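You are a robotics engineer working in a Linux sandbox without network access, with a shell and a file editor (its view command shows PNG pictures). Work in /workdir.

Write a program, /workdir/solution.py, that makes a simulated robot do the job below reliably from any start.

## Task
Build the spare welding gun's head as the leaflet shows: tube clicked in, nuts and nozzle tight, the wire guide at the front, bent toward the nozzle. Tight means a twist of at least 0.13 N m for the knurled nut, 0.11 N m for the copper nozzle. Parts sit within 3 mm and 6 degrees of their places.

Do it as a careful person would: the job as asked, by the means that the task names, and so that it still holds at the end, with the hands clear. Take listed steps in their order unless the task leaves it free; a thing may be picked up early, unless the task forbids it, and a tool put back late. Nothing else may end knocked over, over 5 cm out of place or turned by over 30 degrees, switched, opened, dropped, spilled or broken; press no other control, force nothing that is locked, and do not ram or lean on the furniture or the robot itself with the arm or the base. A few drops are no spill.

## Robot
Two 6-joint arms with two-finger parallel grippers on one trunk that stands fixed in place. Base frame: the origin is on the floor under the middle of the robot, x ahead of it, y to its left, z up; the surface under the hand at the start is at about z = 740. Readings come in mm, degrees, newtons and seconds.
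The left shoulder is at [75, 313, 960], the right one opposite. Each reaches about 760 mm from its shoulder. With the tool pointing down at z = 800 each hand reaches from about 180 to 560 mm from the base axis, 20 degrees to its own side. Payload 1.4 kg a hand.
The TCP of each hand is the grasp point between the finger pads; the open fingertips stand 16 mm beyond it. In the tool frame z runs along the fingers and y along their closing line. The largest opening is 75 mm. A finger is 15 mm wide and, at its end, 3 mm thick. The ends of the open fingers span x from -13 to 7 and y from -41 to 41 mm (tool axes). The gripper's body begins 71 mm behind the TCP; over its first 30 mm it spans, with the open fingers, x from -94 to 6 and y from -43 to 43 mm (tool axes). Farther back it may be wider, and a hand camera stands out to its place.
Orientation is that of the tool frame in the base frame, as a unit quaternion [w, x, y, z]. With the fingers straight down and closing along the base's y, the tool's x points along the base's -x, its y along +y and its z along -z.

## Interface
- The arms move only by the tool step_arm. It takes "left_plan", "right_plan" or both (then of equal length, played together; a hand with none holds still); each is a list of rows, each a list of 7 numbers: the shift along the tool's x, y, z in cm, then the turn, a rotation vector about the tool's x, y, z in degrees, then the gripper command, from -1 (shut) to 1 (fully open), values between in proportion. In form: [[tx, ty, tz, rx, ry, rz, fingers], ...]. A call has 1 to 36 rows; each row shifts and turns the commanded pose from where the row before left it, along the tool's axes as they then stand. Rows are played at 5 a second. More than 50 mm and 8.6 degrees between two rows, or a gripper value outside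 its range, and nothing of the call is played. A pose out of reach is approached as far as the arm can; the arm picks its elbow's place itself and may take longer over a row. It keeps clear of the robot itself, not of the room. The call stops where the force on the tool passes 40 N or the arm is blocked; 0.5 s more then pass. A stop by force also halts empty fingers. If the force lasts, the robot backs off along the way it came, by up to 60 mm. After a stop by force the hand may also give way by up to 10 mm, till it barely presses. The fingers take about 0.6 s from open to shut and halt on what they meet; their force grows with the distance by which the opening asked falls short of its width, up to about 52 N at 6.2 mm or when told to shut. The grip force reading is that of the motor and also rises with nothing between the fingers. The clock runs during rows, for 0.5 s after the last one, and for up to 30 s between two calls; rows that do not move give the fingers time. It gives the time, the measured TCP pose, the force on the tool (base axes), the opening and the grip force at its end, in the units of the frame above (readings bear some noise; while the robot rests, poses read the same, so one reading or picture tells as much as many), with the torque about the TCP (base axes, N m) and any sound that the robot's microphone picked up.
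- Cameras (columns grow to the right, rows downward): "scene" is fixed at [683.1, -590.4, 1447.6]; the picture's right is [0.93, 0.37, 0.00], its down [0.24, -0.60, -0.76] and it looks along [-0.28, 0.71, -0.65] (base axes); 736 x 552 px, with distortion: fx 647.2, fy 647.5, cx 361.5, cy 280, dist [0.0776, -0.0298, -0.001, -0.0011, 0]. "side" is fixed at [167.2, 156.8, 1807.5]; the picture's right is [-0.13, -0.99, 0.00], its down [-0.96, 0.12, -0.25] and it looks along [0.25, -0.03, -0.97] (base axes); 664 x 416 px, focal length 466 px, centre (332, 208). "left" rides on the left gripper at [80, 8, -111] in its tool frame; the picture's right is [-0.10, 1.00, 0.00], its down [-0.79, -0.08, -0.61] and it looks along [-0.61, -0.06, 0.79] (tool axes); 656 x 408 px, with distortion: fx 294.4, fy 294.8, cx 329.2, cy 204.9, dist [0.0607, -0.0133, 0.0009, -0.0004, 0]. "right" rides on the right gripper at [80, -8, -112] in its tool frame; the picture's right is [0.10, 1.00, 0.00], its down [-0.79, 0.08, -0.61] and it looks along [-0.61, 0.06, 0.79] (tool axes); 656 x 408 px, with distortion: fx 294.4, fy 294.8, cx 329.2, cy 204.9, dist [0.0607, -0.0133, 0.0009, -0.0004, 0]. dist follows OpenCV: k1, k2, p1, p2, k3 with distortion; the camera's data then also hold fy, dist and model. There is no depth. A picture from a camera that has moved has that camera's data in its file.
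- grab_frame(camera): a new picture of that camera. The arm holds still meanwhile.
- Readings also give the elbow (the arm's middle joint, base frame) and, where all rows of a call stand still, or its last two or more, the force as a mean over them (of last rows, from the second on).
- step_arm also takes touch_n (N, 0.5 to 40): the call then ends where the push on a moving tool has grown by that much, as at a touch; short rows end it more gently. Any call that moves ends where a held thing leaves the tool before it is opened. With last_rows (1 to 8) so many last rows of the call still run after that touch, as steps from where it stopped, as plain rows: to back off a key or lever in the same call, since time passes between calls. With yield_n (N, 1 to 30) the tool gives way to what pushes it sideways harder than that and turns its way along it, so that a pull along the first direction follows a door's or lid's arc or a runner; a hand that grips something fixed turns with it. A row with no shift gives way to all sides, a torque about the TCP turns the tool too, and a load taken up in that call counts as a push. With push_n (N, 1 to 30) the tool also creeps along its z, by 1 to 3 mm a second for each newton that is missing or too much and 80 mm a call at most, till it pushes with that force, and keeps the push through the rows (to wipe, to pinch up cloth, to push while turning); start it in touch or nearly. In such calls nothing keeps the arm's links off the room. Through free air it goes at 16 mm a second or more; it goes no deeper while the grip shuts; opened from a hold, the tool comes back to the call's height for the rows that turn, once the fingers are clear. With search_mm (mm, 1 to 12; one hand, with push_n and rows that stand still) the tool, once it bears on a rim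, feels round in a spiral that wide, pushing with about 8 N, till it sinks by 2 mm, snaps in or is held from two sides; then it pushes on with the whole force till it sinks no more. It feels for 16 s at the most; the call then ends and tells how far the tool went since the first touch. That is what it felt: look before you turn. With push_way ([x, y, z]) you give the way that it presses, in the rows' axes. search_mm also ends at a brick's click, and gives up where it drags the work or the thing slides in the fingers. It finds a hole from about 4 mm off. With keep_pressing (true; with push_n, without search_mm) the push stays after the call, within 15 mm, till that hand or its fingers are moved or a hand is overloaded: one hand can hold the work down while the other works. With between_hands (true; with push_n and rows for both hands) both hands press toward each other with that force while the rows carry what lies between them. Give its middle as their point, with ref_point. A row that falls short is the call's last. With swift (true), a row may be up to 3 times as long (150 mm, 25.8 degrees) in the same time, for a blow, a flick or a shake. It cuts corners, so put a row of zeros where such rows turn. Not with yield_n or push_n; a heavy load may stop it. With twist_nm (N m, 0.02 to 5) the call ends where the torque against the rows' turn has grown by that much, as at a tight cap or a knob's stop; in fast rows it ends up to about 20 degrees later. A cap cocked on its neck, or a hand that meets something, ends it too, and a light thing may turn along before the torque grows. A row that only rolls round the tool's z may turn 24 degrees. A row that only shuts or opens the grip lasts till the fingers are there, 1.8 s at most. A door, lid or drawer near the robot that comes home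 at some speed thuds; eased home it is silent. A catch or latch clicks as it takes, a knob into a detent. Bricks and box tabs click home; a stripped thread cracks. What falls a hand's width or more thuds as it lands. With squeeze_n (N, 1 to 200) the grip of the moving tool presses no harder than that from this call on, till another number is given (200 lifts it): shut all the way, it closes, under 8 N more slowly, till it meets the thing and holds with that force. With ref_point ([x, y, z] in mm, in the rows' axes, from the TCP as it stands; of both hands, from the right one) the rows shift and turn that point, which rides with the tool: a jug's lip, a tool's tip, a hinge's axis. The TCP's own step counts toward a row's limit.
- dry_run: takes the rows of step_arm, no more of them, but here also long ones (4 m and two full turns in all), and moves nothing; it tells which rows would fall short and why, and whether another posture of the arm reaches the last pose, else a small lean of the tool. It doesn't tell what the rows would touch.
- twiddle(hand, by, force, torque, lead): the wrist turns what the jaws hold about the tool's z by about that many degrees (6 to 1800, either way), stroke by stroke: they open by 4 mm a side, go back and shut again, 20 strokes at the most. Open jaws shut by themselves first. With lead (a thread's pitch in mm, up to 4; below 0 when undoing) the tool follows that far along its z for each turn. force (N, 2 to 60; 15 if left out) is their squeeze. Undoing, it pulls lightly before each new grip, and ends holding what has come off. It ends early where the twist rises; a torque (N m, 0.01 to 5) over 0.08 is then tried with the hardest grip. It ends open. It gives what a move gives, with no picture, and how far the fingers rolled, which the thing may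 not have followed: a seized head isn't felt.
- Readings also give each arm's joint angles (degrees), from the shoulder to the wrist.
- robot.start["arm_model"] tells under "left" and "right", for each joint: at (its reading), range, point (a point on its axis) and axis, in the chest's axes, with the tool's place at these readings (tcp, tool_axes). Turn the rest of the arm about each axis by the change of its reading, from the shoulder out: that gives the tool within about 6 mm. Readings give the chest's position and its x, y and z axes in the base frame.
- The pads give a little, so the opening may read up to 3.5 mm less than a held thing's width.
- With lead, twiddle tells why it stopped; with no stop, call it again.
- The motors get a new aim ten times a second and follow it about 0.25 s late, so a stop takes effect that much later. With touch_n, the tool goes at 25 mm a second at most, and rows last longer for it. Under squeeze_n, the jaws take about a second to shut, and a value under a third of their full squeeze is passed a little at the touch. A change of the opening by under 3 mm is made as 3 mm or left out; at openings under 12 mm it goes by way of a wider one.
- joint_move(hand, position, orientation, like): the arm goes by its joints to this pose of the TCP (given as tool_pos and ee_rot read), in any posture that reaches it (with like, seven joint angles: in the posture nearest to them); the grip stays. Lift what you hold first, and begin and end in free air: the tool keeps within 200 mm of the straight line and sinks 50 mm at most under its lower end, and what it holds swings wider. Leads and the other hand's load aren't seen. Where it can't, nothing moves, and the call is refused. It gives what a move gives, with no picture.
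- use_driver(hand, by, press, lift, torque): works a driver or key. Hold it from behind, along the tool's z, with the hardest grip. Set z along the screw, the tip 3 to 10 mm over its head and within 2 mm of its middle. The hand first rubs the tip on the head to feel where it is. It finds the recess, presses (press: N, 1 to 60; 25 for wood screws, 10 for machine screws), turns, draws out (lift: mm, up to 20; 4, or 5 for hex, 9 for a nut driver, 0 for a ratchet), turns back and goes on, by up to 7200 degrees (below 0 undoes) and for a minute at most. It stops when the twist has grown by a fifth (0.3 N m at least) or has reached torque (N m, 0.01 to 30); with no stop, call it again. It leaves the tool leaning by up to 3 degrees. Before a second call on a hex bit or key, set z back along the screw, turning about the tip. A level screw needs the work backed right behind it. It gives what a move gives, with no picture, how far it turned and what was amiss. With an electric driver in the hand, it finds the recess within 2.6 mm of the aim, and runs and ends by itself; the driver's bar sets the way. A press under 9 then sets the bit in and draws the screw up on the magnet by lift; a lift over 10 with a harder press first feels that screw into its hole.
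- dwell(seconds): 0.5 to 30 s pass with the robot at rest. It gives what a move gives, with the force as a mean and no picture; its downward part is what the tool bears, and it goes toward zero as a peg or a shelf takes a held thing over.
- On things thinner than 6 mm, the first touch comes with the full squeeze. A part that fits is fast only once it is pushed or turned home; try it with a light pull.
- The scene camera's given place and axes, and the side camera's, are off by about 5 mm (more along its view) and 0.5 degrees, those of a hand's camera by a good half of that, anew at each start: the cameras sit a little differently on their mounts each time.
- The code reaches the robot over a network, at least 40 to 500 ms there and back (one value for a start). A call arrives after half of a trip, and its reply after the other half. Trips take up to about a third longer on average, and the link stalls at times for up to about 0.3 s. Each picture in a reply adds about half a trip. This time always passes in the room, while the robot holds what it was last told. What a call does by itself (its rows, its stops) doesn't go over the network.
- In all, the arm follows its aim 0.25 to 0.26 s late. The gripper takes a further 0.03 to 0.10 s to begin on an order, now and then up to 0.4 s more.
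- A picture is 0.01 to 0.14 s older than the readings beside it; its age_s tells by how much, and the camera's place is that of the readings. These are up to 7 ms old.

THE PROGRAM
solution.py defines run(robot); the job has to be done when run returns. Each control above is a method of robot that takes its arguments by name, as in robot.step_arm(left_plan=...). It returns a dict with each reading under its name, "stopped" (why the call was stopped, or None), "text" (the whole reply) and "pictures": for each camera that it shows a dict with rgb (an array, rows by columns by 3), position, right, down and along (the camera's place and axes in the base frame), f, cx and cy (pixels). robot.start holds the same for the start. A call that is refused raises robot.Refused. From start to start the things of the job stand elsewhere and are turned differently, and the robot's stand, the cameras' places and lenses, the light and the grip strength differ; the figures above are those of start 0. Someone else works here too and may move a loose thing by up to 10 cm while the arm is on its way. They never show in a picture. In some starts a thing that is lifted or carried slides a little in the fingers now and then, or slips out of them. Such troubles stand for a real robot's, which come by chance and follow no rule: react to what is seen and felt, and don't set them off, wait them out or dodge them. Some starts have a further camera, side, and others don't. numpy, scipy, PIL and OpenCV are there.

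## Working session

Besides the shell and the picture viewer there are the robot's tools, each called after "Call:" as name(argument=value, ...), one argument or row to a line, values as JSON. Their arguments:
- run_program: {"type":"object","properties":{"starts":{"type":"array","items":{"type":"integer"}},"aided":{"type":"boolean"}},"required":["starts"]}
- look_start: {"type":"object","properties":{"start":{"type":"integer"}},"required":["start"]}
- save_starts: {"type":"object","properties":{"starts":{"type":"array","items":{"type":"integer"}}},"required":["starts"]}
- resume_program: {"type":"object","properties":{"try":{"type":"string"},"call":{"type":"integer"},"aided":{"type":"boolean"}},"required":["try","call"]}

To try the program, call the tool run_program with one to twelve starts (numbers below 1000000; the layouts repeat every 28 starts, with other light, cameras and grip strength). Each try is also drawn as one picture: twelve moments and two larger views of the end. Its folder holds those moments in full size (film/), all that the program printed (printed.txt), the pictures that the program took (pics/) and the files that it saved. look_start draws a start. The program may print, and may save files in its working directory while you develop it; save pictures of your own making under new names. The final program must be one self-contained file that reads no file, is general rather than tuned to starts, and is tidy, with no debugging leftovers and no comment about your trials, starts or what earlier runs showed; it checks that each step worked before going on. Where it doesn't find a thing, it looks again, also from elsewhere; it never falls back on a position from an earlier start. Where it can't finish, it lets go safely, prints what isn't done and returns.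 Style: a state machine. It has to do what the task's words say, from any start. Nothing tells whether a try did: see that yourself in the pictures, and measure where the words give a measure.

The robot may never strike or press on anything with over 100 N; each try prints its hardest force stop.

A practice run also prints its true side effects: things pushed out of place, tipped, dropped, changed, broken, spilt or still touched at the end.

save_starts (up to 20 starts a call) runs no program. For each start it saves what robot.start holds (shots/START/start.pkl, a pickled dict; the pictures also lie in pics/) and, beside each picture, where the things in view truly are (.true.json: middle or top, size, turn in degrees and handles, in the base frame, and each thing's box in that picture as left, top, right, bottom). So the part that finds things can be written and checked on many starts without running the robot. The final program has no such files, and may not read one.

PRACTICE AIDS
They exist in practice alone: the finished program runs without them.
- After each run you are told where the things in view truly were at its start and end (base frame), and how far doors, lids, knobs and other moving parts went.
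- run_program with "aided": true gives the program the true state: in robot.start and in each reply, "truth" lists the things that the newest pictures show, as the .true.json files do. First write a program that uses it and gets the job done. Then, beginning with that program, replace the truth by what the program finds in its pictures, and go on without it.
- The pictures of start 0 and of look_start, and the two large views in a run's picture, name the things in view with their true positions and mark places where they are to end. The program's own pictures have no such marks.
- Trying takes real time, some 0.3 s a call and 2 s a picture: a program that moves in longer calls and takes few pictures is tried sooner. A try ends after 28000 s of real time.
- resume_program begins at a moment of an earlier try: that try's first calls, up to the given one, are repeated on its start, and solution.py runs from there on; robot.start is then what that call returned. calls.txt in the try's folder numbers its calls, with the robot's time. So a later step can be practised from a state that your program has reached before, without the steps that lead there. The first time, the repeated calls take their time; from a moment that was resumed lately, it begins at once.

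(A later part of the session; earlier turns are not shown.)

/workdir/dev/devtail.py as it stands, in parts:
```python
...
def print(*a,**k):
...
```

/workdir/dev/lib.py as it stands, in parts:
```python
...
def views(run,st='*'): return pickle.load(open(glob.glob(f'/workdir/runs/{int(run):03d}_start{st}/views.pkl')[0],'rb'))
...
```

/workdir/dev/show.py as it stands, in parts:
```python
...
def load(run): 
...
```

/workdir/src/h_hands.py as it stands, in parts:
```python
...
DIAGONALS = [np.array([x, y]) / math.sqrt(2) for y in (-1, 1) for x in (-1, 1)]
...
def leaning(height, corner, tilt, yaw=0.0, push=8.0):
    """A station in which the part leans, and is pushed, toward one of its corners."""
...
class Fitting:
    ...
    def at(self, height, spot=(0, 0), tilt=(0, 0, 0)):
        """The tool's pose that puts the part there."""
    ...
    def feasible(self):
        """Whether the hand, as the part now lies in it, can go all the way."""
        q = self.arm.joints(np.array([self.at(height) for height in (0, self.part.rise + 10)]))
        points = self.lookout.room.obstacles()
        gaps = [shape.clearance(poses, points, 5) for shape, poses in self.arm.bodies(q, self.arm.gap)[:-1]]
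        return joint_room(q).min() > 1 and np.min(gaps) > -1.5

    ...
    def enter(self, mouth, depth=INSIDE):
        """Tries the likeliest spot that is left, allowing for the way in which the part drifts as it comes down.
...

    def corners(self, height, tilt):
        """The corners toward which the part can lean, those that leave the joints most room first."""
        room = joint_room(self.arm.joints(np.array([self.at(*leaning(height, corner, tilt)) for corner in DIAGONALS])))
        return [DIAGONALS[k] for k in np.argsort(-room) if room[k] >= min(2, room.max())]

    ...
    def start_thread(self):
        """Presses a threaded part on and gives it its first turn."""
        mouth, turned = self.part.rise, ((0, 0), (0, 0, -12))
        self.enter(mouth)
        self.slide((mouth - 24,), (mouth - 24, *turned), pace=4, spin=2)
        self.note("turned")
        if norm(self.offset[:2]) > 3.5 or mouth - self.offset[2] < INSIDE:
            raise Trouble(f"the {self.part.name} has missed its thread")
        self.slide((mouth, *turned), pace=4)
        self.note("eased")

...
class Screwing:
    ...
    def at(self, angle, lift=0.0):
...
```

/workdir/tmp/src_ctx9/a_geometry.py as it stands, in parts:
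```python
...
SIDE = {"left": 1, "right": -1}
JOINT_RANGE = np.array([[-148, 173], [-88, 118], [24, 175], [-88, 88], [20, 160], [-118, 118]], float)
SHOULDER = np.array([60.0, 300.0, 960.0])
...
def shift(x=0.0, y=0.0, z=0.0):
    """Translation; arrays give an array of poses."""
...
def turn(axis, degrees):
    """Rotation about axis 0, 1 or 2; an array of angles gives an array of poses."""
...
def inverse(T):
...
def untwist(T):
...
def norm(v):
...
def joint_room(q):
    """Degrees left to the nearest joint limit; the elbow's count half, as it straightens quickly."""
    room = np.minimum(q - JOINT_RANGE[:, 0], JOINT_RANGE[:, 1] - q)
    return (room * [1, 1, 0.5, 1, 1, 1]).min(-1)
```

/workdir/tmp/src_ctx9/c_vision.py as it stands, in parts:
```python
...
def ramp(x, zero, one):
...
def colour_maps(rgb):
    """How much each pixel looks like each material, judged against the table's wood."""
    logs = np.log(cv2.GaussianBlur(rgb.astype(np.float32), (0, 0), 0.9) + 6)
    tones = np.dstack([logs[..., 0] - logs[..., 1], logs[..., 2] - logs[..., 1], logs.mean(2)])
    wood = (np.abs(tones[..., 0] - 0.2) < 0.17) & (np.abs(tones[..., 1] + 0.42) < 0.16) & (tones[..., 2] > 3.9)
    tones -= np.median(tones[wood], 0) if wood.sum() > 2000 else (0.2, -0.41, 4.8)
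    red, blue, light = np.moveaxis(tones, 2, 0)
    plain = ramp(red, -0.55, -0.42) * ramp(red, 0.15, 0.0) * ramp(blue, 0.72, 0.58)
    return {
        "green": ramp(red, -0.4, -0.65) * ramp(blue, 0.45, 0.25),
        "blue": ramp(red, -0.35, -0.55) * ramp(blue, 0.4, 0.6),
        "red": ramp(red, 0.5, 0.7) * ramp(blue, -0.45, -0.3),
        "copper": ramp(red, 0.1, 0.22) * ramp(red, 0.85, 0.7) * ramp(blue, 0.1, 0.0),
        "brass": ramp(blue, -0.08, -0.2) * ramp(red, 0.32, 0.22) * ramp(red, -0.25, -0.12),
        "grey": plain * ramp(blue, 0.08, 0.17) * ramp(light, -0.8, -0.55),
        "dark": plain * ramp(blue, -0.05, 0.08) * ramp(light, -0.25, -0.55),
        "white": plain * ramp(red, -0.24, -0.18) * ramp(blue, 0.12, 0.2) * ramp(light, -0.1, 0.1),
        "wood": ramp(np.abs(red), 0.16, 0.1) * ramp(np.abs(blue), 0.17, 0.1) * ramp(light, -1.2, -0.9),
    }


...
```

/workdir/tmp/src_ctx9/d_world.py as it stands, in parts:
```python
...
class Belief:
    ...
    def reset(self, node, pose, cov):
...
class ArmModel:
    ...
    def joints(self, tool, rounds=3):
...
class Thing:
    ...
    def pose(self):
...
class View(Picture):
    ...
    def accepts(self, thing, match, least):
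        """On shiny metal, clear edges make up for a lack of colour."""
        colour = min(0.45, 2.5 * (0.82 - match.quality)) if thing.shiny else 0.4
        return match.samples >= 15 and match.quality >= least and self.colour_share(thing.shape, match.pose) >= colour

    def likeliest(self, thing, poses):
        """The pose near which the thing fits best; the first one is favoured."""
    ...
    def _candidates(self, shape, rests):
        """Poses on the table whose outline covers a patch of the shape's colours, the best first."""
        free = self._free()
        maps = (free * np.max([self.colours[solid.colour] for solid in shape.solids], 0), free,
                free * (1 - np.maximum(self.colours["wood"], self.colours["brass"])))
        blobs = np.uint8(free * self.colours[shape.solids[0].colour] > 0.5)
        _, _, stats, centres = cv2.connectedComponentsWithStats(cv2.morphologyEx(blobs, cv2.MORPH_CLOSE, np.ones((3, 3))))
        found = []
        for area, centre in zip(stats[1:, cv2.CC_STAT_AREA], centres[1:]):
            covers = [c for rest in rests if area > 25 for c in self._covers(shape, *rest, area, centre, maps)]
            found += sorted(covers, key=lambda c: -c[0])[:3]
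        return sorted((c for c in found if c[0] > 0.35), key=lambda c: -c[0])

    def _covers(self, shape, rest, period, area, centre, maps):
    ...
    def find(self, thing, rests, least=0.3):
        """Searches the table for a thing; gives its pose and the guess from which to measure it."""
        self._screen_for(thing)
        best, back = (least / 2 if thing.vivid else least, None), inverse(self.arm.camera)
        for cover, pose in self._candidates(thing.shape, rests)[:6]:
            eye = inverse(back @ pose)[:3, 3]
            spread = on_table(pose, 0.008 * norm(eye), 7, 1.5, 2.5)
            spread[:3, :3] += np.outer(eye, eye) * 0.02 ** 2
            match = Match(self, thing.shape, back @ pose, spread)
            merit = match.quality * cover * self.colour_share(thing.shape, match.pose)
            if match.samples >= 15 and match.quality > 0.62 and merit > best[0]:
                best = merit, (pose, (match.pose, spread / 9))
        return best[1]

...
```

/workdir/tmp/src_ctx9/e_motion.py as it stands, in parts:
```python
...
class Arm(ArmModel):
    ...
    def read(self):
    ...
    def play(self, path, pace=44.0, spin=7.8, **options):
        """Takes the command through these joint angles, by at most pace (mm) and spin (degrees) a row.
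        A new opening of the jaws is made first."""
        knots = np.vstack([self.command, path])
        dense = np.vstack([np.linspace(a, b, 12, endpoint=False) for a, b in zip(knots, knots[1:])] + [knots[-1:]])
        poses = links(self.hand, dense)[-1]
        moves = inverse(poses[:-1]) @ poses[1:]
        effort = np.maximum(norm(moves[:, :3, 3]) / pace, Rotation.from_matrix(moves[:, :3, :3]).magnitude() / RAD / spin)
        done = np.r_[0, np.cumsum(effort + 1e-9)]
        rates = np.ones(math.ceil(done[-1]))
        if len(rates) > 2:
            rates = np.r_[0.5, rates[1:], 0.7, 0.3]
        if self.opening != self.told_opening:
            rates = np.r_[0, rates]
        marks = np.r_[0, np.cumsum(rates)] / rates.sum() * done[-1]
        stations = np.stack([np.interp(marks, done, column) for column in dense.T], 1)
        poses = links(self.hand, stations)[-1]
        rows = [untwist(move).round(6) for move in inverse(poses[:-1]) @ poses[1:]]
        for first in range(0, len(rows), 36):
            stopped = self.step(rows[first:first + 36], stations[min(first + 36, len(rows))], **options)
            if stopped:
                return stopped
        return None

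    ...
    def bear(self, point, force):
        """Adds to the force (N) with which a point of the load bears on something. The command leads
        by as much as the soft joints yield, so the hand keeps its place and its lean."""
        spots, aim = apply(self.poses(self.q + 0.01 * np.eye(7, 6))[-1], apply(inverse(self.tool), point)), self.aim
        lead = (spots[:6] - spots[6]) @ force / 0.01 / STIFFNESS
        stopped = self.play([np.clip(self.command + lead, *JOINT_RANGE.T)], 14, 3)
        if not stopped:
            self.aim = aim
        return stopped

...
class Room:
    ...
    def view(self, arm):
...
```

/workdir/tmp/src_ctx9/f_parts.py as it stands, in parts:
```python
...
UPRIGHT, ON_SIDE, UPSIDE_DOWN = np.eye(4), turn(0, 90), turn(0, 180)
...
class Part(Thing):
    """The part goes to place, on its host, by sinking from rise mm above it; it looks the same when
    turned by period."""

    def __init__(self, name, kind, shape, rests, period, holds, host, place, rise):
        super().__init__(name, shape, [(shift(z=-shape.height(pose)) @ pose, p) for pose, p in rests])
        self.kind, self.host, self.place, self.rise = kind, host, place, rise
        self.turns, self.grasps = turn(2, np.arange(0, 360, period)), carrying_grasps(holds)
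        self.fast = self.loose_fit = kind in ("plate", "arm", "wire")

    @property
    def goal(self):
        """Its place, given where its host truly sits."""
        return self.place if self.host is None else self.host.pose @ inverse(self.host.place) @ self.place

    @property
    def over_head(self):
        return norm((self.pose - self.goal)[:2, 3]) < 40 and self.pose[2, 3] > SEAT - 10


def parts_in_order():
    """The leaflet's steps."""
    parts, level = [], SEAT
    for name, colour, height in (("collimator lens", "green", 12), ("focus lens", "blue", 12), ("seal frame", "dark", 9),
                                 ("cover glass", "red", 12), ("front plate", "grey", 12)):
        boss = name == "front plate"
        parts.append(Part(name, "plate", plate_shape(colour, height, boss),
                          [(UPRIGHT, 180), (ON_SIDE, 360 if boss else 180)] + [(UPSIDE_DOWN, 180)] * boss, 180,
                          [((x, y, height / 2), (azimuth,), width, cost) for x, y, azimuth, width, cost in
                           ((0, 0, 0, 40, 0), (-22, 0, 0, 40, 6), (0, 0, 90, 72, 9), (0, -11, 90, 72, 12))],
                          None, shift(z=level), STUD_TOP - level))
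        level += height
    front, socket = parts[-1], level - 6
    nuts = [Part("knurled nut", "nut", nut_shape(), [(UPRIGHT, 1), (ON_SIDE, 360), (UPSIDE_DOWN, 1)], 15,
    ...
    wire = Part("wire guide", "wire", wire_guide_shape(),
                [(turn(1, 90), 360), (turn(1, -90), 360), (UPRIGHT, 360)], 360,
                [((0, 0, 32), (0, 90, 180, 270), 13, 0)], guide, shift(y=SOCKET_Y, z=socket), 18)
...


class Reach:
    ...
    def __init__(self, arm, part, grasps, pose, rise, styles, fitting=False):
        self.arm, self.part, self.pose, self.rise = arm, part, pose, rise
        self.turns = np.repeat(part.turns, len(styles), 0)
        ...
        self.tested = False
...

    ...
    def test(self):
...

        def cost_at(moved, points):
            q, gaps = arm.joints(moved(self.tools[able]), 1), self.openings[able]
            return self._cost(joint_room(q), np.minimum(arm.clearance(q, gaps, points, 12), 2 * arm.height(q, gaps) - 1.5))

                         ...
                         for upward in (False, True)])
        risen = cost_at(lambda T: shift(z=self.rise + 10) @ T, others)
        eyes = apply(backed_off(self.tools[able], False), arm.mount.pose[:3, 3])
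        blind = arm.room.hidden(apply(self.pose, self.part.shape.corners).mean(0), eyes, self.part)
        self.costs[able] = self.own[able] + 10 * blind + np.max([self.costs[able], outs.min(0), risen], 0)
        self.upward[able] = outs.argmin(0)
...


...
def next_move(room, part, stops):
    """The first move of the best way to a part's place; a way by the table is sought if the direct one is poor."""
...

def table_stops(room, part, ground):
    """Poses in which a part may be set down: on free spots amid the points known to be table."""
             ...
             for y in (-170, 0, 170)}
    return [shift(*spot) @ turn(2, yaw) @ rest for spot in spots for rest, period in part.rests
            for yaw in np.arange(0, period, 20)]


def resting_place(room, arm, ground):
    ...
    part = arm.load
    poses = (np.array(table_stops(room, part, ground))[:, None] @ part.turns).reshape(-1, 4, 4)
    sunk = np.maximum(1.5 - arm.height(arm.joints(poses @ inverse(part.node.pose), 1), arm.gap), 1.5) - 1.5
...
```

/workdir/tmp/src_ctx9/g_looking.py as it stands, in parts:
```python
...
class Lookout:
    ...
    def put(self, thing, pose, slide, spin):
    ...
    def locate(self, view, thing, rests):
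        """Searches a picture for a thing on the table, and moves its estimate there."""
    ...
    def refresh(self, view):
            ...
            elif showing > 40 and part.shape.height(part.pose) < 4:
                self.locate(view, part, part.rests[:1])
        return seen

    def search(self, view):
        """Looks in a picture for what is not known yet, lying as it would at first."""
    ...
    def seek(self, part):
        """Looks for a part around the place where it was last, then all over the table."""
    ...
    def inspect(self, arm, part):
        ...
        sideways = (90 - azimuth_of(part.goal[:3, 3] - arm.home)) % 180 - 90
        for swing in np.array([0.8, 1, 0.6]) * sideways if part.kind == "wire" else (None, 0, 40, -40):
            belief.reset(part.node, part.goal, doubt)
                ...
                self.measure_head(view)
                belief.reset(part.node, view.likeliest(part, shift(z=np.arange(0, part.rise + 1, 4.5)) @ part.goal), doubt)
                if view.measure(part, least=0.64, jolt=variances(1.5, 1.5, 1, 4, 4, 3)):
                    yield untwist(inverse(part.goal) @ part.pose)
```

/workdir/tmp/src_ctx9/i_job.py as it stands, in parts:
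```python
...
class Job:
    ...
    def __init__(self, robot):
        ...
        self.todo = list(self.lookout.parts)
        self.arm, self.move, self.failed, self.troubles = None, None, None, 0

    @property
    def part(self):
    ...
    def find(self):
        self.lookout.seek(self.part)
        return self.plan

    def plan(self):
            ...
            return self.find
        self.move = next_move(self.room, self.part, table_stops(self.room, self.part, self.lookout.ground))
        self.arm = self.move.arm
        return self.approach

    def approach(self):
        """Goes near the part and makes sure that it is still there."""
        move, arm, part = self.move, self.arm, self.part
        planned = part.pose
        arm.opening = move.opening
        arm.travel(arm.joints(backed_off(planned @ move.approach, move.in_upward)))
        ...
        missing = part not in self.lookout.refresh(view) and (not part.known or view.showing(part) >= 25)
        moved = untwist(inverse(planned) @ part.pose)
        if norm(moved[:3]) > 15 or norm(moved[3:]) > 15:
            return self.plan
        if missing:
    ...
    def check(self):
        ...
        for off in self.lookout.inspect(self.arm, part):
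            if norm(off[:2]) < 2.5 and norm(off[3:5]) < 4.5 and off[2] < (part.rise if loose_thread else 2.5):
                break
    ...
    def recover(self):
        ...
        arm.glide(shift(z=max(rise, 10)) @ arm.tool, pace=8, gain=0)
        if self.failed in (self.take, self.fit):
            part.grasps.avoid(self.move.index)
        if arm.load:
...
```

View /workdir/tmp/a.png

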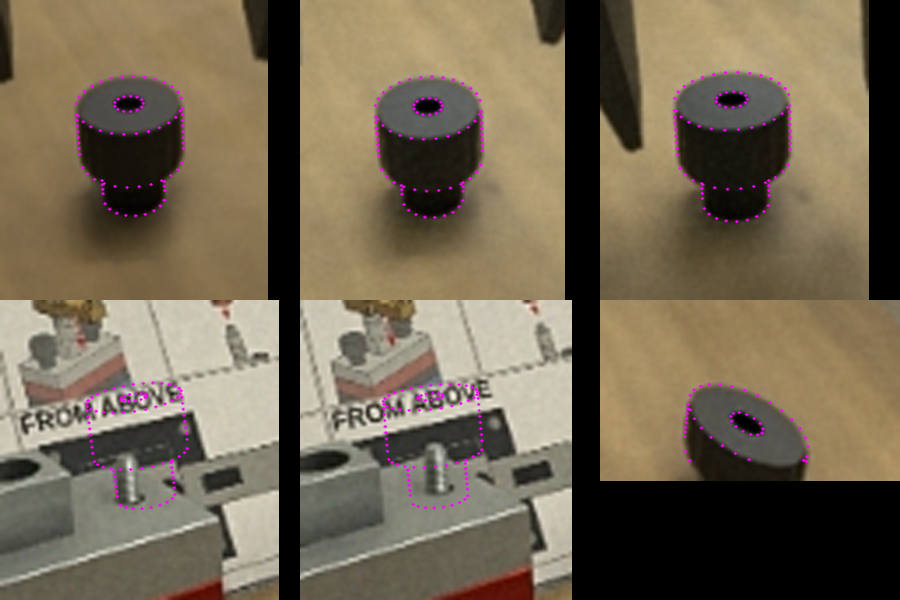

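```bash
cd /workdir; python - <<'EOF'
import re
def sub(p,a,b,n=1):
    s=open(p).read(); assert s.count(a)>=1,(p,a); assert n!=1 or s.count(a)==1,(p,a,s.count(a)); open(p,'w').write(s.replace(a,b))
# colours
sub('src/c_vision.py','''"dark": plain * ramp(blue, -0.05, 0.08) * ramp(light, -0.25, -0.55),''',
'''"dark": plain * np.maximum(ramp(blue, -0.05, 0.08) * ramp(light, -0.25, -0.55),
                                   ramp(blue, -0.22, -0.12) * ramp(light, -0.95, -1.2)),''')
sub('src/d_world.py','''        """On shiny metal, clear edges make up for a lack of colour."""
        colour = min(0.45, 2.5 * (0.82 - match.quality)) if thing.shiny else 0.4
''','''        """Clear edges make up for a lack of colour, above all on shiny metal."""
        colour = min(0.45, 2.5 * (0.82 - match.quality)) if thing.shiny else min(0.4, 3 * (0.88 - match.quality))
''')
sub('src/d_world.py','''            covers = [c for rest in rests if area > 25 for c in self._covers(shape, *rest, area, centre, maps)]
            found += sorted(covers, key=lambda c: -c[0])[:3]
''','''            for rest in rests if area > 25 else ():
                found += sorted(self._covers(shape, *rest, area, centre, maps), key=lambda c: -c[0])[:3]
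''')
sub('src/d_world.py','self._candidates(thing.shape, rests)[:6]','self._candidates(thing.shape, rests)[:3 + 3 * len(rests)]')
# joint limits
sub('src/a_geometry.py','[24, 175]','[14, 175]')
sub('src/a_geometry.py','''    """Degrees left to the nearest joint limit; the elbow's count half, as it straightens quickly."""
    room = np.minimum(q - JOINT_RANGE[:, 0], JOINT_RANGE[:, 1] - q)
    return (room * [1, 1, 0.5, 1, 1, 1]).min(-1)''','''    """Degrees left to the nearest joint limit; the elbow's count for less, as it straightens quickly."""
    room = np.minimum(q - JOINT_RANGE[:, 0], JOINT_RANGE[:, 1] - q)
    return (room * [1, 1, 0.5, 1, 1, 1] - [0, 0, 5, 0, 0, 0]).min(-1)''')
sub('src/e_motion.py','knots = np.vstack([self.command, path])','knots = np.vstack([self.command, np.clip(path, *JOINT_RANGE.T)])')
sub('src/e_motion.py','self.play([np.clip(self.command + lead, *JOINT_RANGE.T)], 14, 3)','self.play([self.command + lead], 14, 3)')
# reach with shut jaws
sub('src/f_parts.py','''        def cost_at(moved, points):
            q, gaps = arm.joints(moved(self.tools[able]), 1), self.openings[able]
''','''        def cost_at(moved, points, gaps=self.openings):
            q, gaps = arm.joints(moved(self.tools[able]), 1), np.broadcast_to(gaps, able.shape)[able]
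''')
sub('src/f_parts.py','''        risen = cost_at(lambda T: shift(z=self.rise + 10) @ T, others)
''','''        holding = [cost_at(lambda T: shift(z=z) @ T, others, self.widths) for z in (0, self.rise + 10)]
''')
sub('src/f_parts.py','outs.min(0), risen], 0)','outs.min(0), *holding], 0)')
sub('src/f_parts.py','self.arm, self.part, self.pose, self.rise = arm, part, pose, rise','self.arm, self.part, self.pose, self.rise, self.widths = arm, part, pose, rise, grasps.widths')
sub('src/f_parts.py','''[(turn(1, 90), 360), (turn(1, -90), 360), (UPRIGHT, 360)], 360,''','''[(pose, 360) for pose in (turn(1, 90), turn(1, -90), ON_SIDE, turn(0, -78.7), UPRIGHT)], 360,''')
sub('src/f_parts.py','''def table_stops(room, part, ground):''','''def table_stops(room, part, ground, rests):''')
sub('src/f_parts.py','for rest, period in part.rests\n','for rest, period in rests\n')
sub('src/f_parts.py','table_stops(room, part, ground))[:, None]','table_stops(room, part, ground, part.rests))[:, None]')
sub('src/f_parts.py','''    turned by period."""''','''    turned by period. Its first three rests are steady enough to plan with."""''')
sub('src/i_job.py','''        self.move = next_move(self.room, self.part, table_stops(self.room, self.part, self.lookout.ground))
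''','''        stops = table_stops(self.room, self.part, self.lookout.ground, self.part.rests[:3])
        self.move = next_move(self.room, self.part, stops)
''')
# looking
sub('src/g_looking.py','self.locate(view, part, part.rests[:1])','self.locate(view, part, [rest for rest in part.rests if rest[0][2, :3] @ part.pose[2, :3] > 0.9])')
sub('src/g_looking.py','''                belief.reset(part.node, view.likeliest(part, shift(z=np.arange(0, part.rise + 1, 4.5)) @ part.goal), doubt)
''','''                poses = [*shift(z=np.arange(0, part.rise + 1, 4.5)) @ part.goal, *part.goal @ turn(2, askew)]
                belief.reset(part.node, view.likeliest(part, poses), doubt)
''')
sub('src/g_looking.py','''        for swing in np.array([0.8, 1, 0.6])''','''        askew = (90, 180, 270) if part.kind == "wire" else ()
        for swing in np.array([0.8, 1, 0.6])''')
sub('src/i_job.py','norm(off[3:5]) < 4.5','norm(off[3:] * [1, 1, 0.3]) < 4.5')
sub('src/i_job.py','''        self.arm, self.move, self.failed, self.troubles = None, None, None, 0
''','''        self.arm, self.move, self.failed, self.troubles, self.confirmed = None, None, None, 0, False
''')
sub('src/i_job.py','''        self.lookout.seek(self.part)
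        return self.plan
''','''        last = self.part.pose
        self.lookout.seek(self.part)
        self.confirmed = norm((self.part.pose - last)[:3, 3]) < 10
        return self.plan
''')
sub('src/i_job.py','''        """Goes near the part and makes sure that it is still there."""''','''        """Goes near the part and makes sure that it is still there, unless a second look has just confirmed that."""''')
sub('src/i_job.py','''        planned = part.pose
''','''        planned, confirmed, self.confirmed = part.pose, self.confirmed, False
''')
sub('src/i_job.py','''        moved = untwist(inverse(planned) @ part.pose)
        if norm(moved[:3]) > 15 or norm(moved[3:]) > 15:
''','''        if missing and confirmed:
            self.lookout.put(part, planned, 2, 3)
            return self.take
        moved = untwist(inverse(planned) @ part.pose)
        if norm(moved[:3]) > 15 or norm(moved[3:]) > 15:
''')
sub('src/i_job.py','''        if self.failed in (self.take, self.fit):
''','''        if arm.load and self.failed == self.fit and self.troubles % 2:
            return self.fit
        if self.failed in (self.take, self.fit):
''')
# fitting
sub('src/h_hands.py','np.min(gaps) > -1.5','np.min(gaps) > -3')
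sub('src/h_hands.py','''    def corners(self, height, tilt):
        """The corners toward which the part can lean, those that leave the joints most room first."""
        room = joint_room(self.arm.joints(np.array([self.at(*leaning(height, corner, tilt)) for corner in DIAGONALS])))
''','''    def joint_rooms(self, stations):
        return joint_room(self.arm.joints(np.array([self.at(*station) for station in stations])))

    def corners(self, height, tilt):
        """The corners toward which the part can lean, those that leave the joints most room first."""
        room = self.joint_rooms(leaning(height, corner, tilt) for corner in DIAGONALS)
''')
sub('src/h_hands.py','''        """Presses a threaded part on and gives it its first turn."""
        mouth, turned = self.part.rise, ((0, 0), (0, 0, -12))
        self.enter(mouth)
''','''        """Presses a threaded part on and gives it as much of a first turn as the joints allow."""
        mouth, turns = self.part.rise, [((0, 0), (0, 0, yaw)) for yaw in range(-12, 1, 3)]
        self.enter(mouth)
        turned = turns[np.minimum(self.joint_rooms((mouth, *turned) for turned in turns), 2).argmax()]
''')
EOF
cat > dev/sumr.py <<'EOF'
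import sys,glob,re
for d in sorted(glob.glob(f'/workdir/runs/{int(sys.argv[1]):03d}_start*')):
    try: T=open(d+'/trace.txt').read()
    except: continue
    out=[]
    for seg in re.split(r'(?=\[\d+\] t=\d+ NEXT_PART)',T)[1:]:
        m=re.match(r'\[\d+\] t=\d+ NEXT_PART ?(\w*) ?(\w*)',seg)
        if not m[1]: continue
        c=lambda w: len(re.findall(w,seg))
        s=m[1][:3]+':'+''.join(f'{k}{c(w)}' for k,w,least in (('L',r'\] land ',1),('w',r'\] lower ',5),('K',r'\] hook ',1),('S','STAGE',0),('D','DOUBT',0),('T','TROUBLE',0),('P',' PLAN ',1),('i','inspect ',2 if m[1] in('knurled','copper') else 1),('s','stroke ',0),('d',r'\] drawn',1),('X',r'stopped: (?!.*torque)',0),('R','out of reach',0)) if c(w)>least)
        if not s.endswith(':'): out.append(s)
    print(d[-8:],' '.join(out))
EOF
python dev/sumr.py 46; grep -h "inspect" runs/046_*/trace.txt | python -c "
import sys,re,numpy as np
A=np.array([[float(x) for x in re.search(r'\[(.*?)\]',l)[1].split()]+[float(re.search(r' q(\S+)',l)[1])] for l in sys.stdin]); print(np.percentile(np.abs(A),[50,90,100],axis=0).round(2), A[:,6].min())"; for s in 28 33 37 39 41 43; do grep -A1 "CHECK wire" runs/046_start$s/trace.txt | tail -1; done
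```

```text
_start28 col:w6 sea:L2 cov:L2 knu:L2s20 knu:L2s21 gui:w7S1P2 cop:T1i3s14
_start31 col:w7 foc:w6 knu:L3s20 knu:L2s23 gui:w7 cop:s16 wir:L7S2T4P8d6
_start33 col:L3w9 cov:L3 fro:L2 knu:L2s20 knu:s19 sca:L2 gui:w20 cop:L3S1P2s14
_start37 col:w10 foc:w6 knu:L2s20 knu:s23 gui:w7 cop:s16 wir:L2
_start38 col:w7 foc:L2 sea:L2 cov:L2 knu:T4P7
_start39 col:L7w6S1P2 foc:w7 knu:T1i3s23 knu:s23 sca:L2X1 gui:w6 cop:s16 wir:L4
_start41 col:w6 knu:L2s20 knu:s23 gui:w7 cop:s16
_start43 col:w7 knu:s21 knu:L3s21 gui:w6S1P2 cop:P2s16
[[0.2  0.2  0.3  0.1  0.2  0.   0.82]
 [0.6  0.5  3.6  0.4  0.6  0.3  0.88]
 [1.1  1.4  7.7  1.6  1.   0.9  0.88]] 0.69
  inspect [-0.1 -0.3 -0.8 0.0 -0.5 0.1] v118 q0.82 c0.80 
  inspect [-0.3 -0.2 -0.8 0.1 -0.4 -0.0] v118 q0.81 c0.76 
  inspect [-0.2 -0.0 -0.8 0.4 -0.4 0.1] v108 q0.82 c0.77 
  inspect [-0.1 1.4 -0.6 1.6 -1.0 0.4] v153 q0.83 c0.72 
  inspect [-0.2 -0.4 -1.0 0.4 -0.4 -0.0] v110 q0.79 c0.73 
  inspect [-0.1 -0.2 -0.8 0.5 -0.3 -0.0] v104 q0.82 c0.79 
```

```bash
cd /workdir; awk '/FIT wire/{p=1} p' runs/046_start39/trace.txt | grep -v hover | cut -c1-150; awk '/FIT wire/{p=1} p' runs/046_start41/trace.txt | grep -v hover | cut -c1-150;  awk '/FIT guide/{p=1} /CHECK guide/{p=0} p' runs/046_start33/trace.txt | cut -c1-150; grep -B8 -A8 "stopped: " runs/046_start39/trace.txt | grep -v stroke | grep -A8 -B8 "stopped: [^t]*force\|blocked" | cut -c1-170 | head -30
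```

```text
[661] t=1444 FIT wire guide
  [672] land   off [-1.1 2.2 -1.0] rot [0.5 0.6 -0.0] lead [-1.7 4.4 5.6] F [2.0 3.3 1.9] 
  [681] land   off [-1.3 0.6 -3.2] rot [0.6 0.6 -0.1] lead [-1.3 4.0 7.1] F [1.8 1.7 0.3] 
  [686] land   off [-0.7 0.1 -2.1] rot [0.8 0.4 0.3] lead [-1.0 4.8 5.7] F [1.6 0.8 -0.2] 
  [694] land   off [0.0 1.4 -7.9] rot [0.5 0.6 -0.1] lead [-1.0 2.9 4.2] F [4.9 5.5 0.8] 
  [695] in     off [-1.6 2.0 -0.7] rot [3.2 0.6 -0.0] lead [-2.1 3.8 6.0] F [1.6 2.7 1.6] 
  [696] creep  off [-0.4 1.6 3.0] rot [0.8 0.1 -0.4] lead [-3.0 4.5 4.1] F [-3.6 -4.7 -2.4] 
  [697] drawn  off [-3.8 -1.4 4.6] rot [0.4 0.1 0.3] lead [-1.3 -8.6 -5.3] F [1.9 -1.1 1.9] 
  [698] creep  off [-3.7 -1.3 1.6] rot [0.4 0.1 0.3] lead [-1.6 -8.8 -4.4] F [0.9 -0.3 0.1] 
  [699] creep  off [-3.7 -1.4 3.7] rot [0.4 0.2 0.3] lead [-1.7 -8.7 -6.4] F [3.7 1.8 1.0] 
  [700] creep  off [-3.6 -1.3 4.7] rot [0.3 0.3 0.2] lead [-1.8 -8.8 -7.4] F [1.7 0.9 -0.4] 
  [701] creep  off [-3.7 -1.3 4.8] rot [0.4 0.4 0.2] lead [-1.8 -8.7 -7.5] F [4.0 1.1 1.6] 
  [702] eased  off [-2.8 -0.2 -0.3] rot [0.6 0.3 0.1] lead [-1.4 1.3 -0.3] F [-2.9 -3.0 0.3] 
[703] t=1508 CHECK wire guide
  inspect [-0.1 1.4 -0.6 1.6 -1.0 0.4] v153 q0.83 c0.72 
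== checkpoint 11 call 705 t=1511.9 real=2884
[705] t=1512 NEXT_PART 
[705] t=1512 FINISH 
[560] t=1322 FIT wire guide
  [567] land   off [0.8 0.0 -7.1] rot [0.1 0.0 -0.2] lead [-0.2 1.0 2.1] F [1.6 2.1 0.2] 
  [568] in     off [0.5 -0.1 0.7] rot [2.7 0.5 -0.2] lead [-0.5 0.9 0.1] F [0.8 2.0 1.0] 
  [569] creep  off [0.4 -0.5 3.9] rot [0.6 0.3 0.0] lead [-0.5 1.8 -1.3] F [-2.9 -2.5 -1.6] 
  [570] drawn  off [-3.0 -4.0 6.1] rot [-0.3 0.7 0.4] lead [4.1 -13.4 -8.9] F [-0.5 -2.8 -2.3] 
  [571] creep  off [-2.9 -4.0 2.3] rot [-0.4 0.5 0.5] lead [3.9 -13.6 -7.3] F [-0.5 -2.4 -2.3] 
  [572] creep  off [-3.1 -4.0 4.6] rot [-0.4 0.5 0.5] lead [4.1 -13.6 -9.6] F [0.7 -0.7 -1.1] 
  [573] creep  off [-3.1 -3.9 6.9] rot [-0.4 0.5 0.5] lead [4.1 -13.7 -11.9] F [2.3 -0.1 1.0] 
  [574] creep  off [-2.6 -3.8 6.6] rot [-0.4 0.5 0.4] lead [3.7 -13.8 -11.6] F [0.1 -3.5 0.2] 
  [575] creep  off [-2.7 -3.5 6.8] rot [-0.3 0.7 0.4] lead [3.7 -14.1 -11.7] F [2.5 1.0 0.3] 
  [576] eased  off [-1.1 -2.5 -0.5] rot [-0.0 0.4 0.2] lead [1.3 -2.3 -5.4] F [-1.7 -2.2 0.2] 
[577] t=1347 CHECK wire guide
  inspect [-0.2 -0.4 -1.0 0.4 -0.4 -0.0] v110 q0.79 c0.73 
== checkpoint 11 call 579 t=1351.4 real=2510
[579] t=1351 NEXT_PART 
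[579] t=1351 FINISH 
[435] t=949 FIT guide arm
  [439] hover  off [-3.6 -0.7 -0.2] rot [-0.9 -0.3 -0.0] lead [-0.4 3.1 4.2] F [2.4 1.7 -0.7] v92 guid q0.80 c0.82 n71 
  [441] hover  off [-0.1 0.9 2.7] rot [-0.2 -0.2 0.3] lead [-0.6 2.6 4.4] F [1.9 1.1 -0.6] v93 guid q0.81 c0.85 n70 
  [443] hover  off [0.5 1.1 5.1] rot [0.4 0.1 0.1] lead [-0.9 2.5 2.7] F [5.3 4.3 1.8] v94 guid q0.83 c0.86 n69 
  [445] hover  off [-0.2 0.2 6.4] rot [0.2 0.1 0.1] lead [-1.0 2.8 1.5] F [3.3 2.5 1.8] v95 guid q0.81 c0.88 n69 
  [446] land   off [0.5 0.7 -5.6] rot [0.4 0.1 0.1] lead [-1.3 2.0 1.1] F [1.5 1.2 0.6] 
  [446] lower  off [0.5 0.7 0.0] rot [0.4 0.1 0.1] lead [-1.3 2.0 1.1] F [1.5 1.2 0.6] 
  [447] lower  off [-0.7 2.6 11.4] rot [1.5 0.6 0.1] lead [-0.3 0.5 -9.4] F [-1.6 -1.2 3.3] 
  [448] lower  off [-3.6 1.4 12.2] rot [6.4 -3.3 0.7] lead [-2.4 -3.9 -9.2] F [1.2 0.8 3.5] 
  [449] lower  off [0.1 3.5 11.4] rot [-2.5 5.2 2.2] lead [4.1 5.3 -9.7] F [-4.1 -0.9 -0.4] 
  [450] lower  off [-1.1 3.0 10.6] rot [-2.8 -3.7 0.9] lead [-5.0 5.7 -9.2] F [-3.4 -0.5 2.7] 
  [451] lower  off [0.4 2.8 12.7] rot [6.9 5.4 1.3] lead [4.5 -5.3 -9.2] F [1.1 2.5 3.1] 
  [452] lower  off [-4.1 -1.0 10.5] rot [5.7 -3.2 0.6] lead [-2.0 -1.8 -8.1] F [0.1 0.3 1.8] 
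  [453] lower  off [0.6 3.7 11.1] rot [-2.6 5.0 1.8] lead [3.8 5.0 -9.5] F [-1.1 1.4 3.6] 
  [454] lower  off [-0.8 3.6 10.8] rot [-2.7 -3.7 0.8] lead [-5.3 5.1 -9.3] F [0.4 0.4 3.7] 
  [455] lower  off [0.5 2.8 12.5] rot [6.9 5.2 1.2] lead [4.3 -5.3 -9.0] F [1.0 2.4 1.8] 
  [456] lower  off [-3.2 -0.1 11.8] rot [6.1 -3.2 0.7] lead [-3.0 -2.6 -9.1] F [0.2 1.4 3.8] 
  [457] lower  off [0.6 3.6 11.4] rot [-2.4 5.0 1.9] lead [3.7 5.1 -9.6] F [-4.1 -0.9 -0.8] 
  [458] lower  off [-1.0 3.1 10.8] rot [-2.7 -3.5 0.8] lead [-5.2 5.6 -9.3] F [0.3 0.2 3.0] 
  [459] lower  off [0.2 2.6 12.5] rot [7.1 5.5 1.3] lead [4.5 -5.1 -8.9] F [1.4 2.4 2.3] 
  [460] lower  off [-2.3 -4.6 -0.1] rot [4.6 -3.4 0.9] lead [-4.0 1.6 1.6] F [4.1 2.2 0.7] 
  [461] lower  off [1.8 -2.3 0.5] rot [0.9 -0.2 0.2] lead [-2.8 5.2 1.0] F [-1.8 0.3 -2.0] 
  [462] lower  off [1.2 -1.1 2.5] rot [0.9 -0.3 0.0] lead [-2.0 3.9 -1.0] F [0.8 0.2 1.3] 
  [463] lower  off [1.2 -1.0 3.4] rot [0.9 -0.3 0.0] lead [-2.1 3.9 -1.9] F [0.0 0.1 -0.8] 
  [465] hook   off [0.2 -1.6 -8.8] rot [2.2 2.5 -0.2] lead [-3.9 7.1 -2.2] F [-0.6 0.7 0.3] 
  [465] lower  off [0.2 -1.6 0.0] rot [2.2 2.5 -0.2] lead [-3.9 7.1 -2.2] F [-0.6 0.7 0.3] 
  [466] lower  off [0.1 -1.8 9.4] rot [1.1 1.3 0.0] lead [-1.4 4.8 -7.6] F [-1.4 -1.1 2.8] 
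  [518] hover  off [0.6 1.2 0.4] rot [0.3 -0.1 -0.2] lead [-0.2 3.2 7.5] F [2.0 1.9 0.1] v115 scal q0.74 c0.85 n74 
  [519] land   off [-0.5 0.4 -0.7] rot [0.2 0.1 0.0] lead [0.8 2.1 2.4] F [5.9 4.6 0.8] 
  [521] hover  off [0.9 -0.5 3.7] rot [0.1 -0.1 -0.2] lead [0.6 2.7 4.2] F [4.6 3.6 0.9] v116 scal q0.77 c0.86 n75 
  [522] land   off [-0.6 0.4 -5.4] rot [0.2 0.2 -0.1] lead [1.6 2.2 3.9] F [8.3 6.5 1.0] 
  [522] lower  off [-0.6 0.4 0.0] rot [0.2 0.2 -0.1] lead [1.6 2.2 3.9] F [8.3 6.5 1.0] 
  [523] lower  off [-0.2 0.8 1.8] rot [0.1 0.0 -0.2] lead [0.6 2.2 2.3] F [1.8 1.1 0.2] 
  [524] lower  off [-1.3 1.0 8.1] rot [0.4 0.3 -0.1] lead [1.5 2.3 -4.0] F [4.1 3.1 3.7] 
  [526] press moved [0.6 -2.6 -3.0] rot [-0.5 -0.2 0.5] dq [-0.1 4.3 2.1 7.4 -0.1 0.1] F [4.7 4.0 10.2] gap 13.5
   [527] stopped: stopped in row 6 (right hand): the arm was blocked (c=m)
   [527] !! heard: snap
  [527] press moved [-0.8 -1.4 -1.6] rot [-0.3 -0.2 0.4] dq [0.0 0.0 0.0 0.0 0.0 0.0] F [0.8 1.6 2.7] gap 13.5
  [528] press moved [0.6 -0.4 -0.7] rot [-0.3 -0.1 0.4] dq [-0.0 -0.2 0.1 -0.5 0.4 0.2] F [6.7 4.8 2.6] gap 13.5
[529] t=1137 CHECK scale tube
  inspect [0.4 -0.8 -0.3 -0.3 -0.1 0.0] v117 q0.76 c0.97 
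== checkpoint 8 call 530 t=1136.6 real=2089
[530] t=1137 NEXT_PART guide arm
[530] t=1137 PLAN guide arm
```

View /workdir/runs/046_start39/film.png

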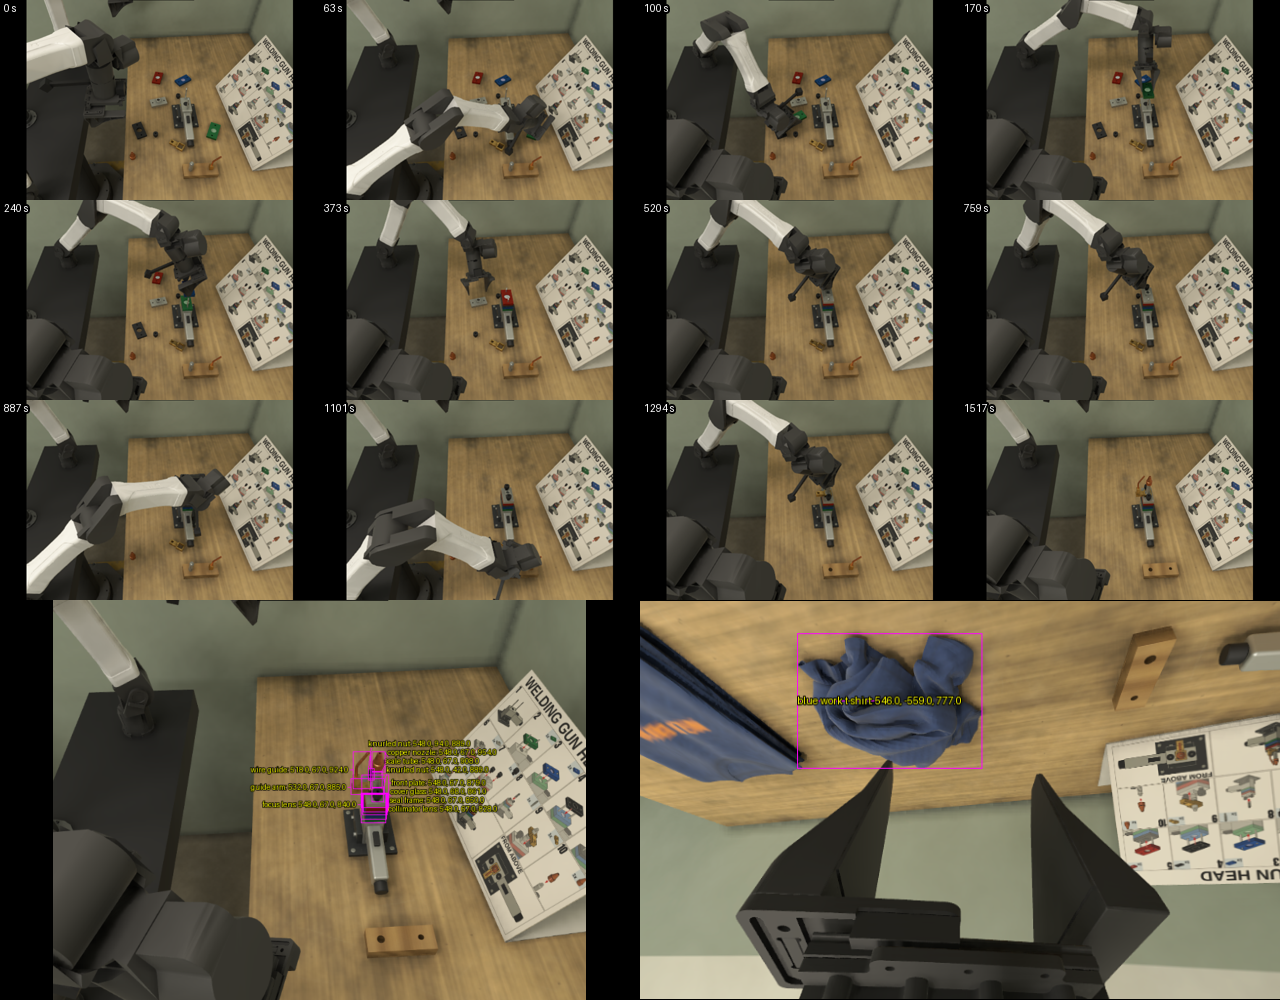

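```bash
cd /workdir; grep -il "slipped" runs/*/trace.txt runs/*/printed.txt 2>/dev/null; grep -i -h "thud" runs/*/trace.txt | sort | uniq -c | head; cd dev; cat > q6.py <<'EOF'
exec(open('/workdir/dev/lib.py').read())
# in-hand jumps: successive in-hand fits of the same part in the camera frame
for d in sorted(glob.glob('/workdir/runs/04[2-6]_start*')):
    V=pickle.load(open(d+'/views.pkl','rb')); out=[]
    for i,v in enumerate(V):
        if not v['fits']: continue
        f=v['fits'][-1]
        if v['readings'][v['hand']+'_finger_force']>15 and f[2] and norm(f[1][:3,3])<190 and (norm(f[7][:3])>3.5 or norm(f[7][3:])>3.5): out.append((i,f[0][:4],f[7].round(0).astype(int).tolist()))
    print(d[-11:],out)
EOF
python q6.py; cd ..; for d in runs/04[236]_*; do echo $d $(awk '/APPROACH/{a=$0;n=0;next} /PLAN/{ if(a!="" && n<=1) print a; } /TAKE|TROUBLE/{a=""} {n++}' $d/trace.txt); done
```

```text
runs/034_start3/trace.txt
runs/037_start14/trace.txt
runs/042_start7/trace.txt
runs/043_start15/trace.txt
runs/034_start3/printed.txt
runs/037_start14/printed.txt
runs/042_start7/printed.txt
runs/043_start15/printed.txt
      1    [230] !! heard: thud
      1    [472] !! heard: thud
      1    [625] !! heard: thud
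/042_start1 []
042_start22 []
/042_start4 [(13, 'coll', [-1, 0, -5, 0, -1, 0])]
/042_start7 [(15, 'coll', [3, 0, 3, 0, 0, 0]), (51, 'knur', [0, 0, -4, -1, -1, 0]), (77, 'scal', [-3, 1, 2, 0, 2, 0])]
/043_start1 [(51, 'fron', [0, 0, -2, 4, 0, 1])]
043_start11 [(14, 'coll', [7, 0, -1, 0, 0, -1]), (154, 'copp', [-1, -2, 3, 2, -1, 0]), (186, 'copp', [4, 0, 3, 0, 1, 0]), (203, 'copp', [4, 0, 0, 0, 1, 0])]
043_start15 [(84, 'guid', [0, 0, 0, 4, 0, -1])]
/043_start2 []
043_start22 []
/043_start4 []
/043_start5 [(39, 'seal', [-1, 0, -6, 1, -10, 0]), (47, 'cove', [-12, 0, -1, 1, 0, 1])]
/043_start9 []
044_start11 []
045_start11 []
046_start28 []
046_start31 [(15, 'coll', [8, 0, -1, 0, 0, 0]), (107, 'wire', [-7, -1, 6, -1, 11, 0])]
046_start33 [(24, 'focu', [-4, 0, -1, 0, 0, -1]), (36, 'cove', [12, 0, 2, 0, 0, 0]), (91, 'guid', [1, 7, 1, 0, 0, -1])]
046_start37 []
046_start38 []
046_start39 [(14, 'coll', [8, 0, 1, 0, 0, 0]), (23, 'coll', [-1, 0, 0, 0, 4, 0]), (25, 'coll', [-1, 0, 0, 0, 4, 0]), (26, 'coll', [-1, 0, 0, 0, 4, 0]), (27, 'coll', [-1, 0, 0, 0, 4, 0]), (28, 'coll', [-1, 0, 0, 0, 4, 0]), (29, 'coll', [-1, 0, 0, 0, 4, 0]), (30, 'coll', [-1, 0, 0, 0, 4, 0]), (31, 'coll', [-1, 0, 0, 0, 4, 0]), (32, 'coll', [-1, 0, 0, 0, 4, 0]), (33, 'coll', [-1, 0, 0, 0, 4, 0]), (34, 'coll', [-1, 0, 0, 0, 4, 0]), (35, 'coll', [-1, 0, 0, 0, 4, 0]), (36, 'coll', [-1, 0, 0, 0, 4, 0]), (37, 'coll', [-1, 0, 0, 0, 4, 0]), (38, 'coll', [-1, 0, 0, 0, 4, 0]), (40, 'coll', [-1, 0, 0, 0, 4, 0]), (41, 'coll', [-1, 0, 0, 0, 4, 0]), (43, 'coll', [-1, 0, 0, 0, 3, 0])]
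046_start41 [(16, 'coll', [0, 0, -2, 0, 4, 0]), (33, 'seal', [17, 0, 0, 0, 1, -1]), (108, 'wire', [0, -4, 1, 1, 0, 0])]
046_start43 [(101, 'wire', [-1, 4, 0, 0, 0, 0])]
runs/042_start1
runs/042_start22
runs/042_start4
runs/042_start7
runs/043_start1
runs/043_start11
runs/043_start15
runs/043_start2
runs/043_start22 [73] t=121 APPROACH focus lens
runs/043_start4
runs/043_start5
runs/043_start9
runs/046_start28
runs/046_start31 [551] t=1234 APPROACH wire guide
runs/046_start33
runs/046_start37
runs/046_start38
runs/046_start39
runs/046_start41
runs/046_start43 [453] t=1111 APPROACH copper nozzle
```

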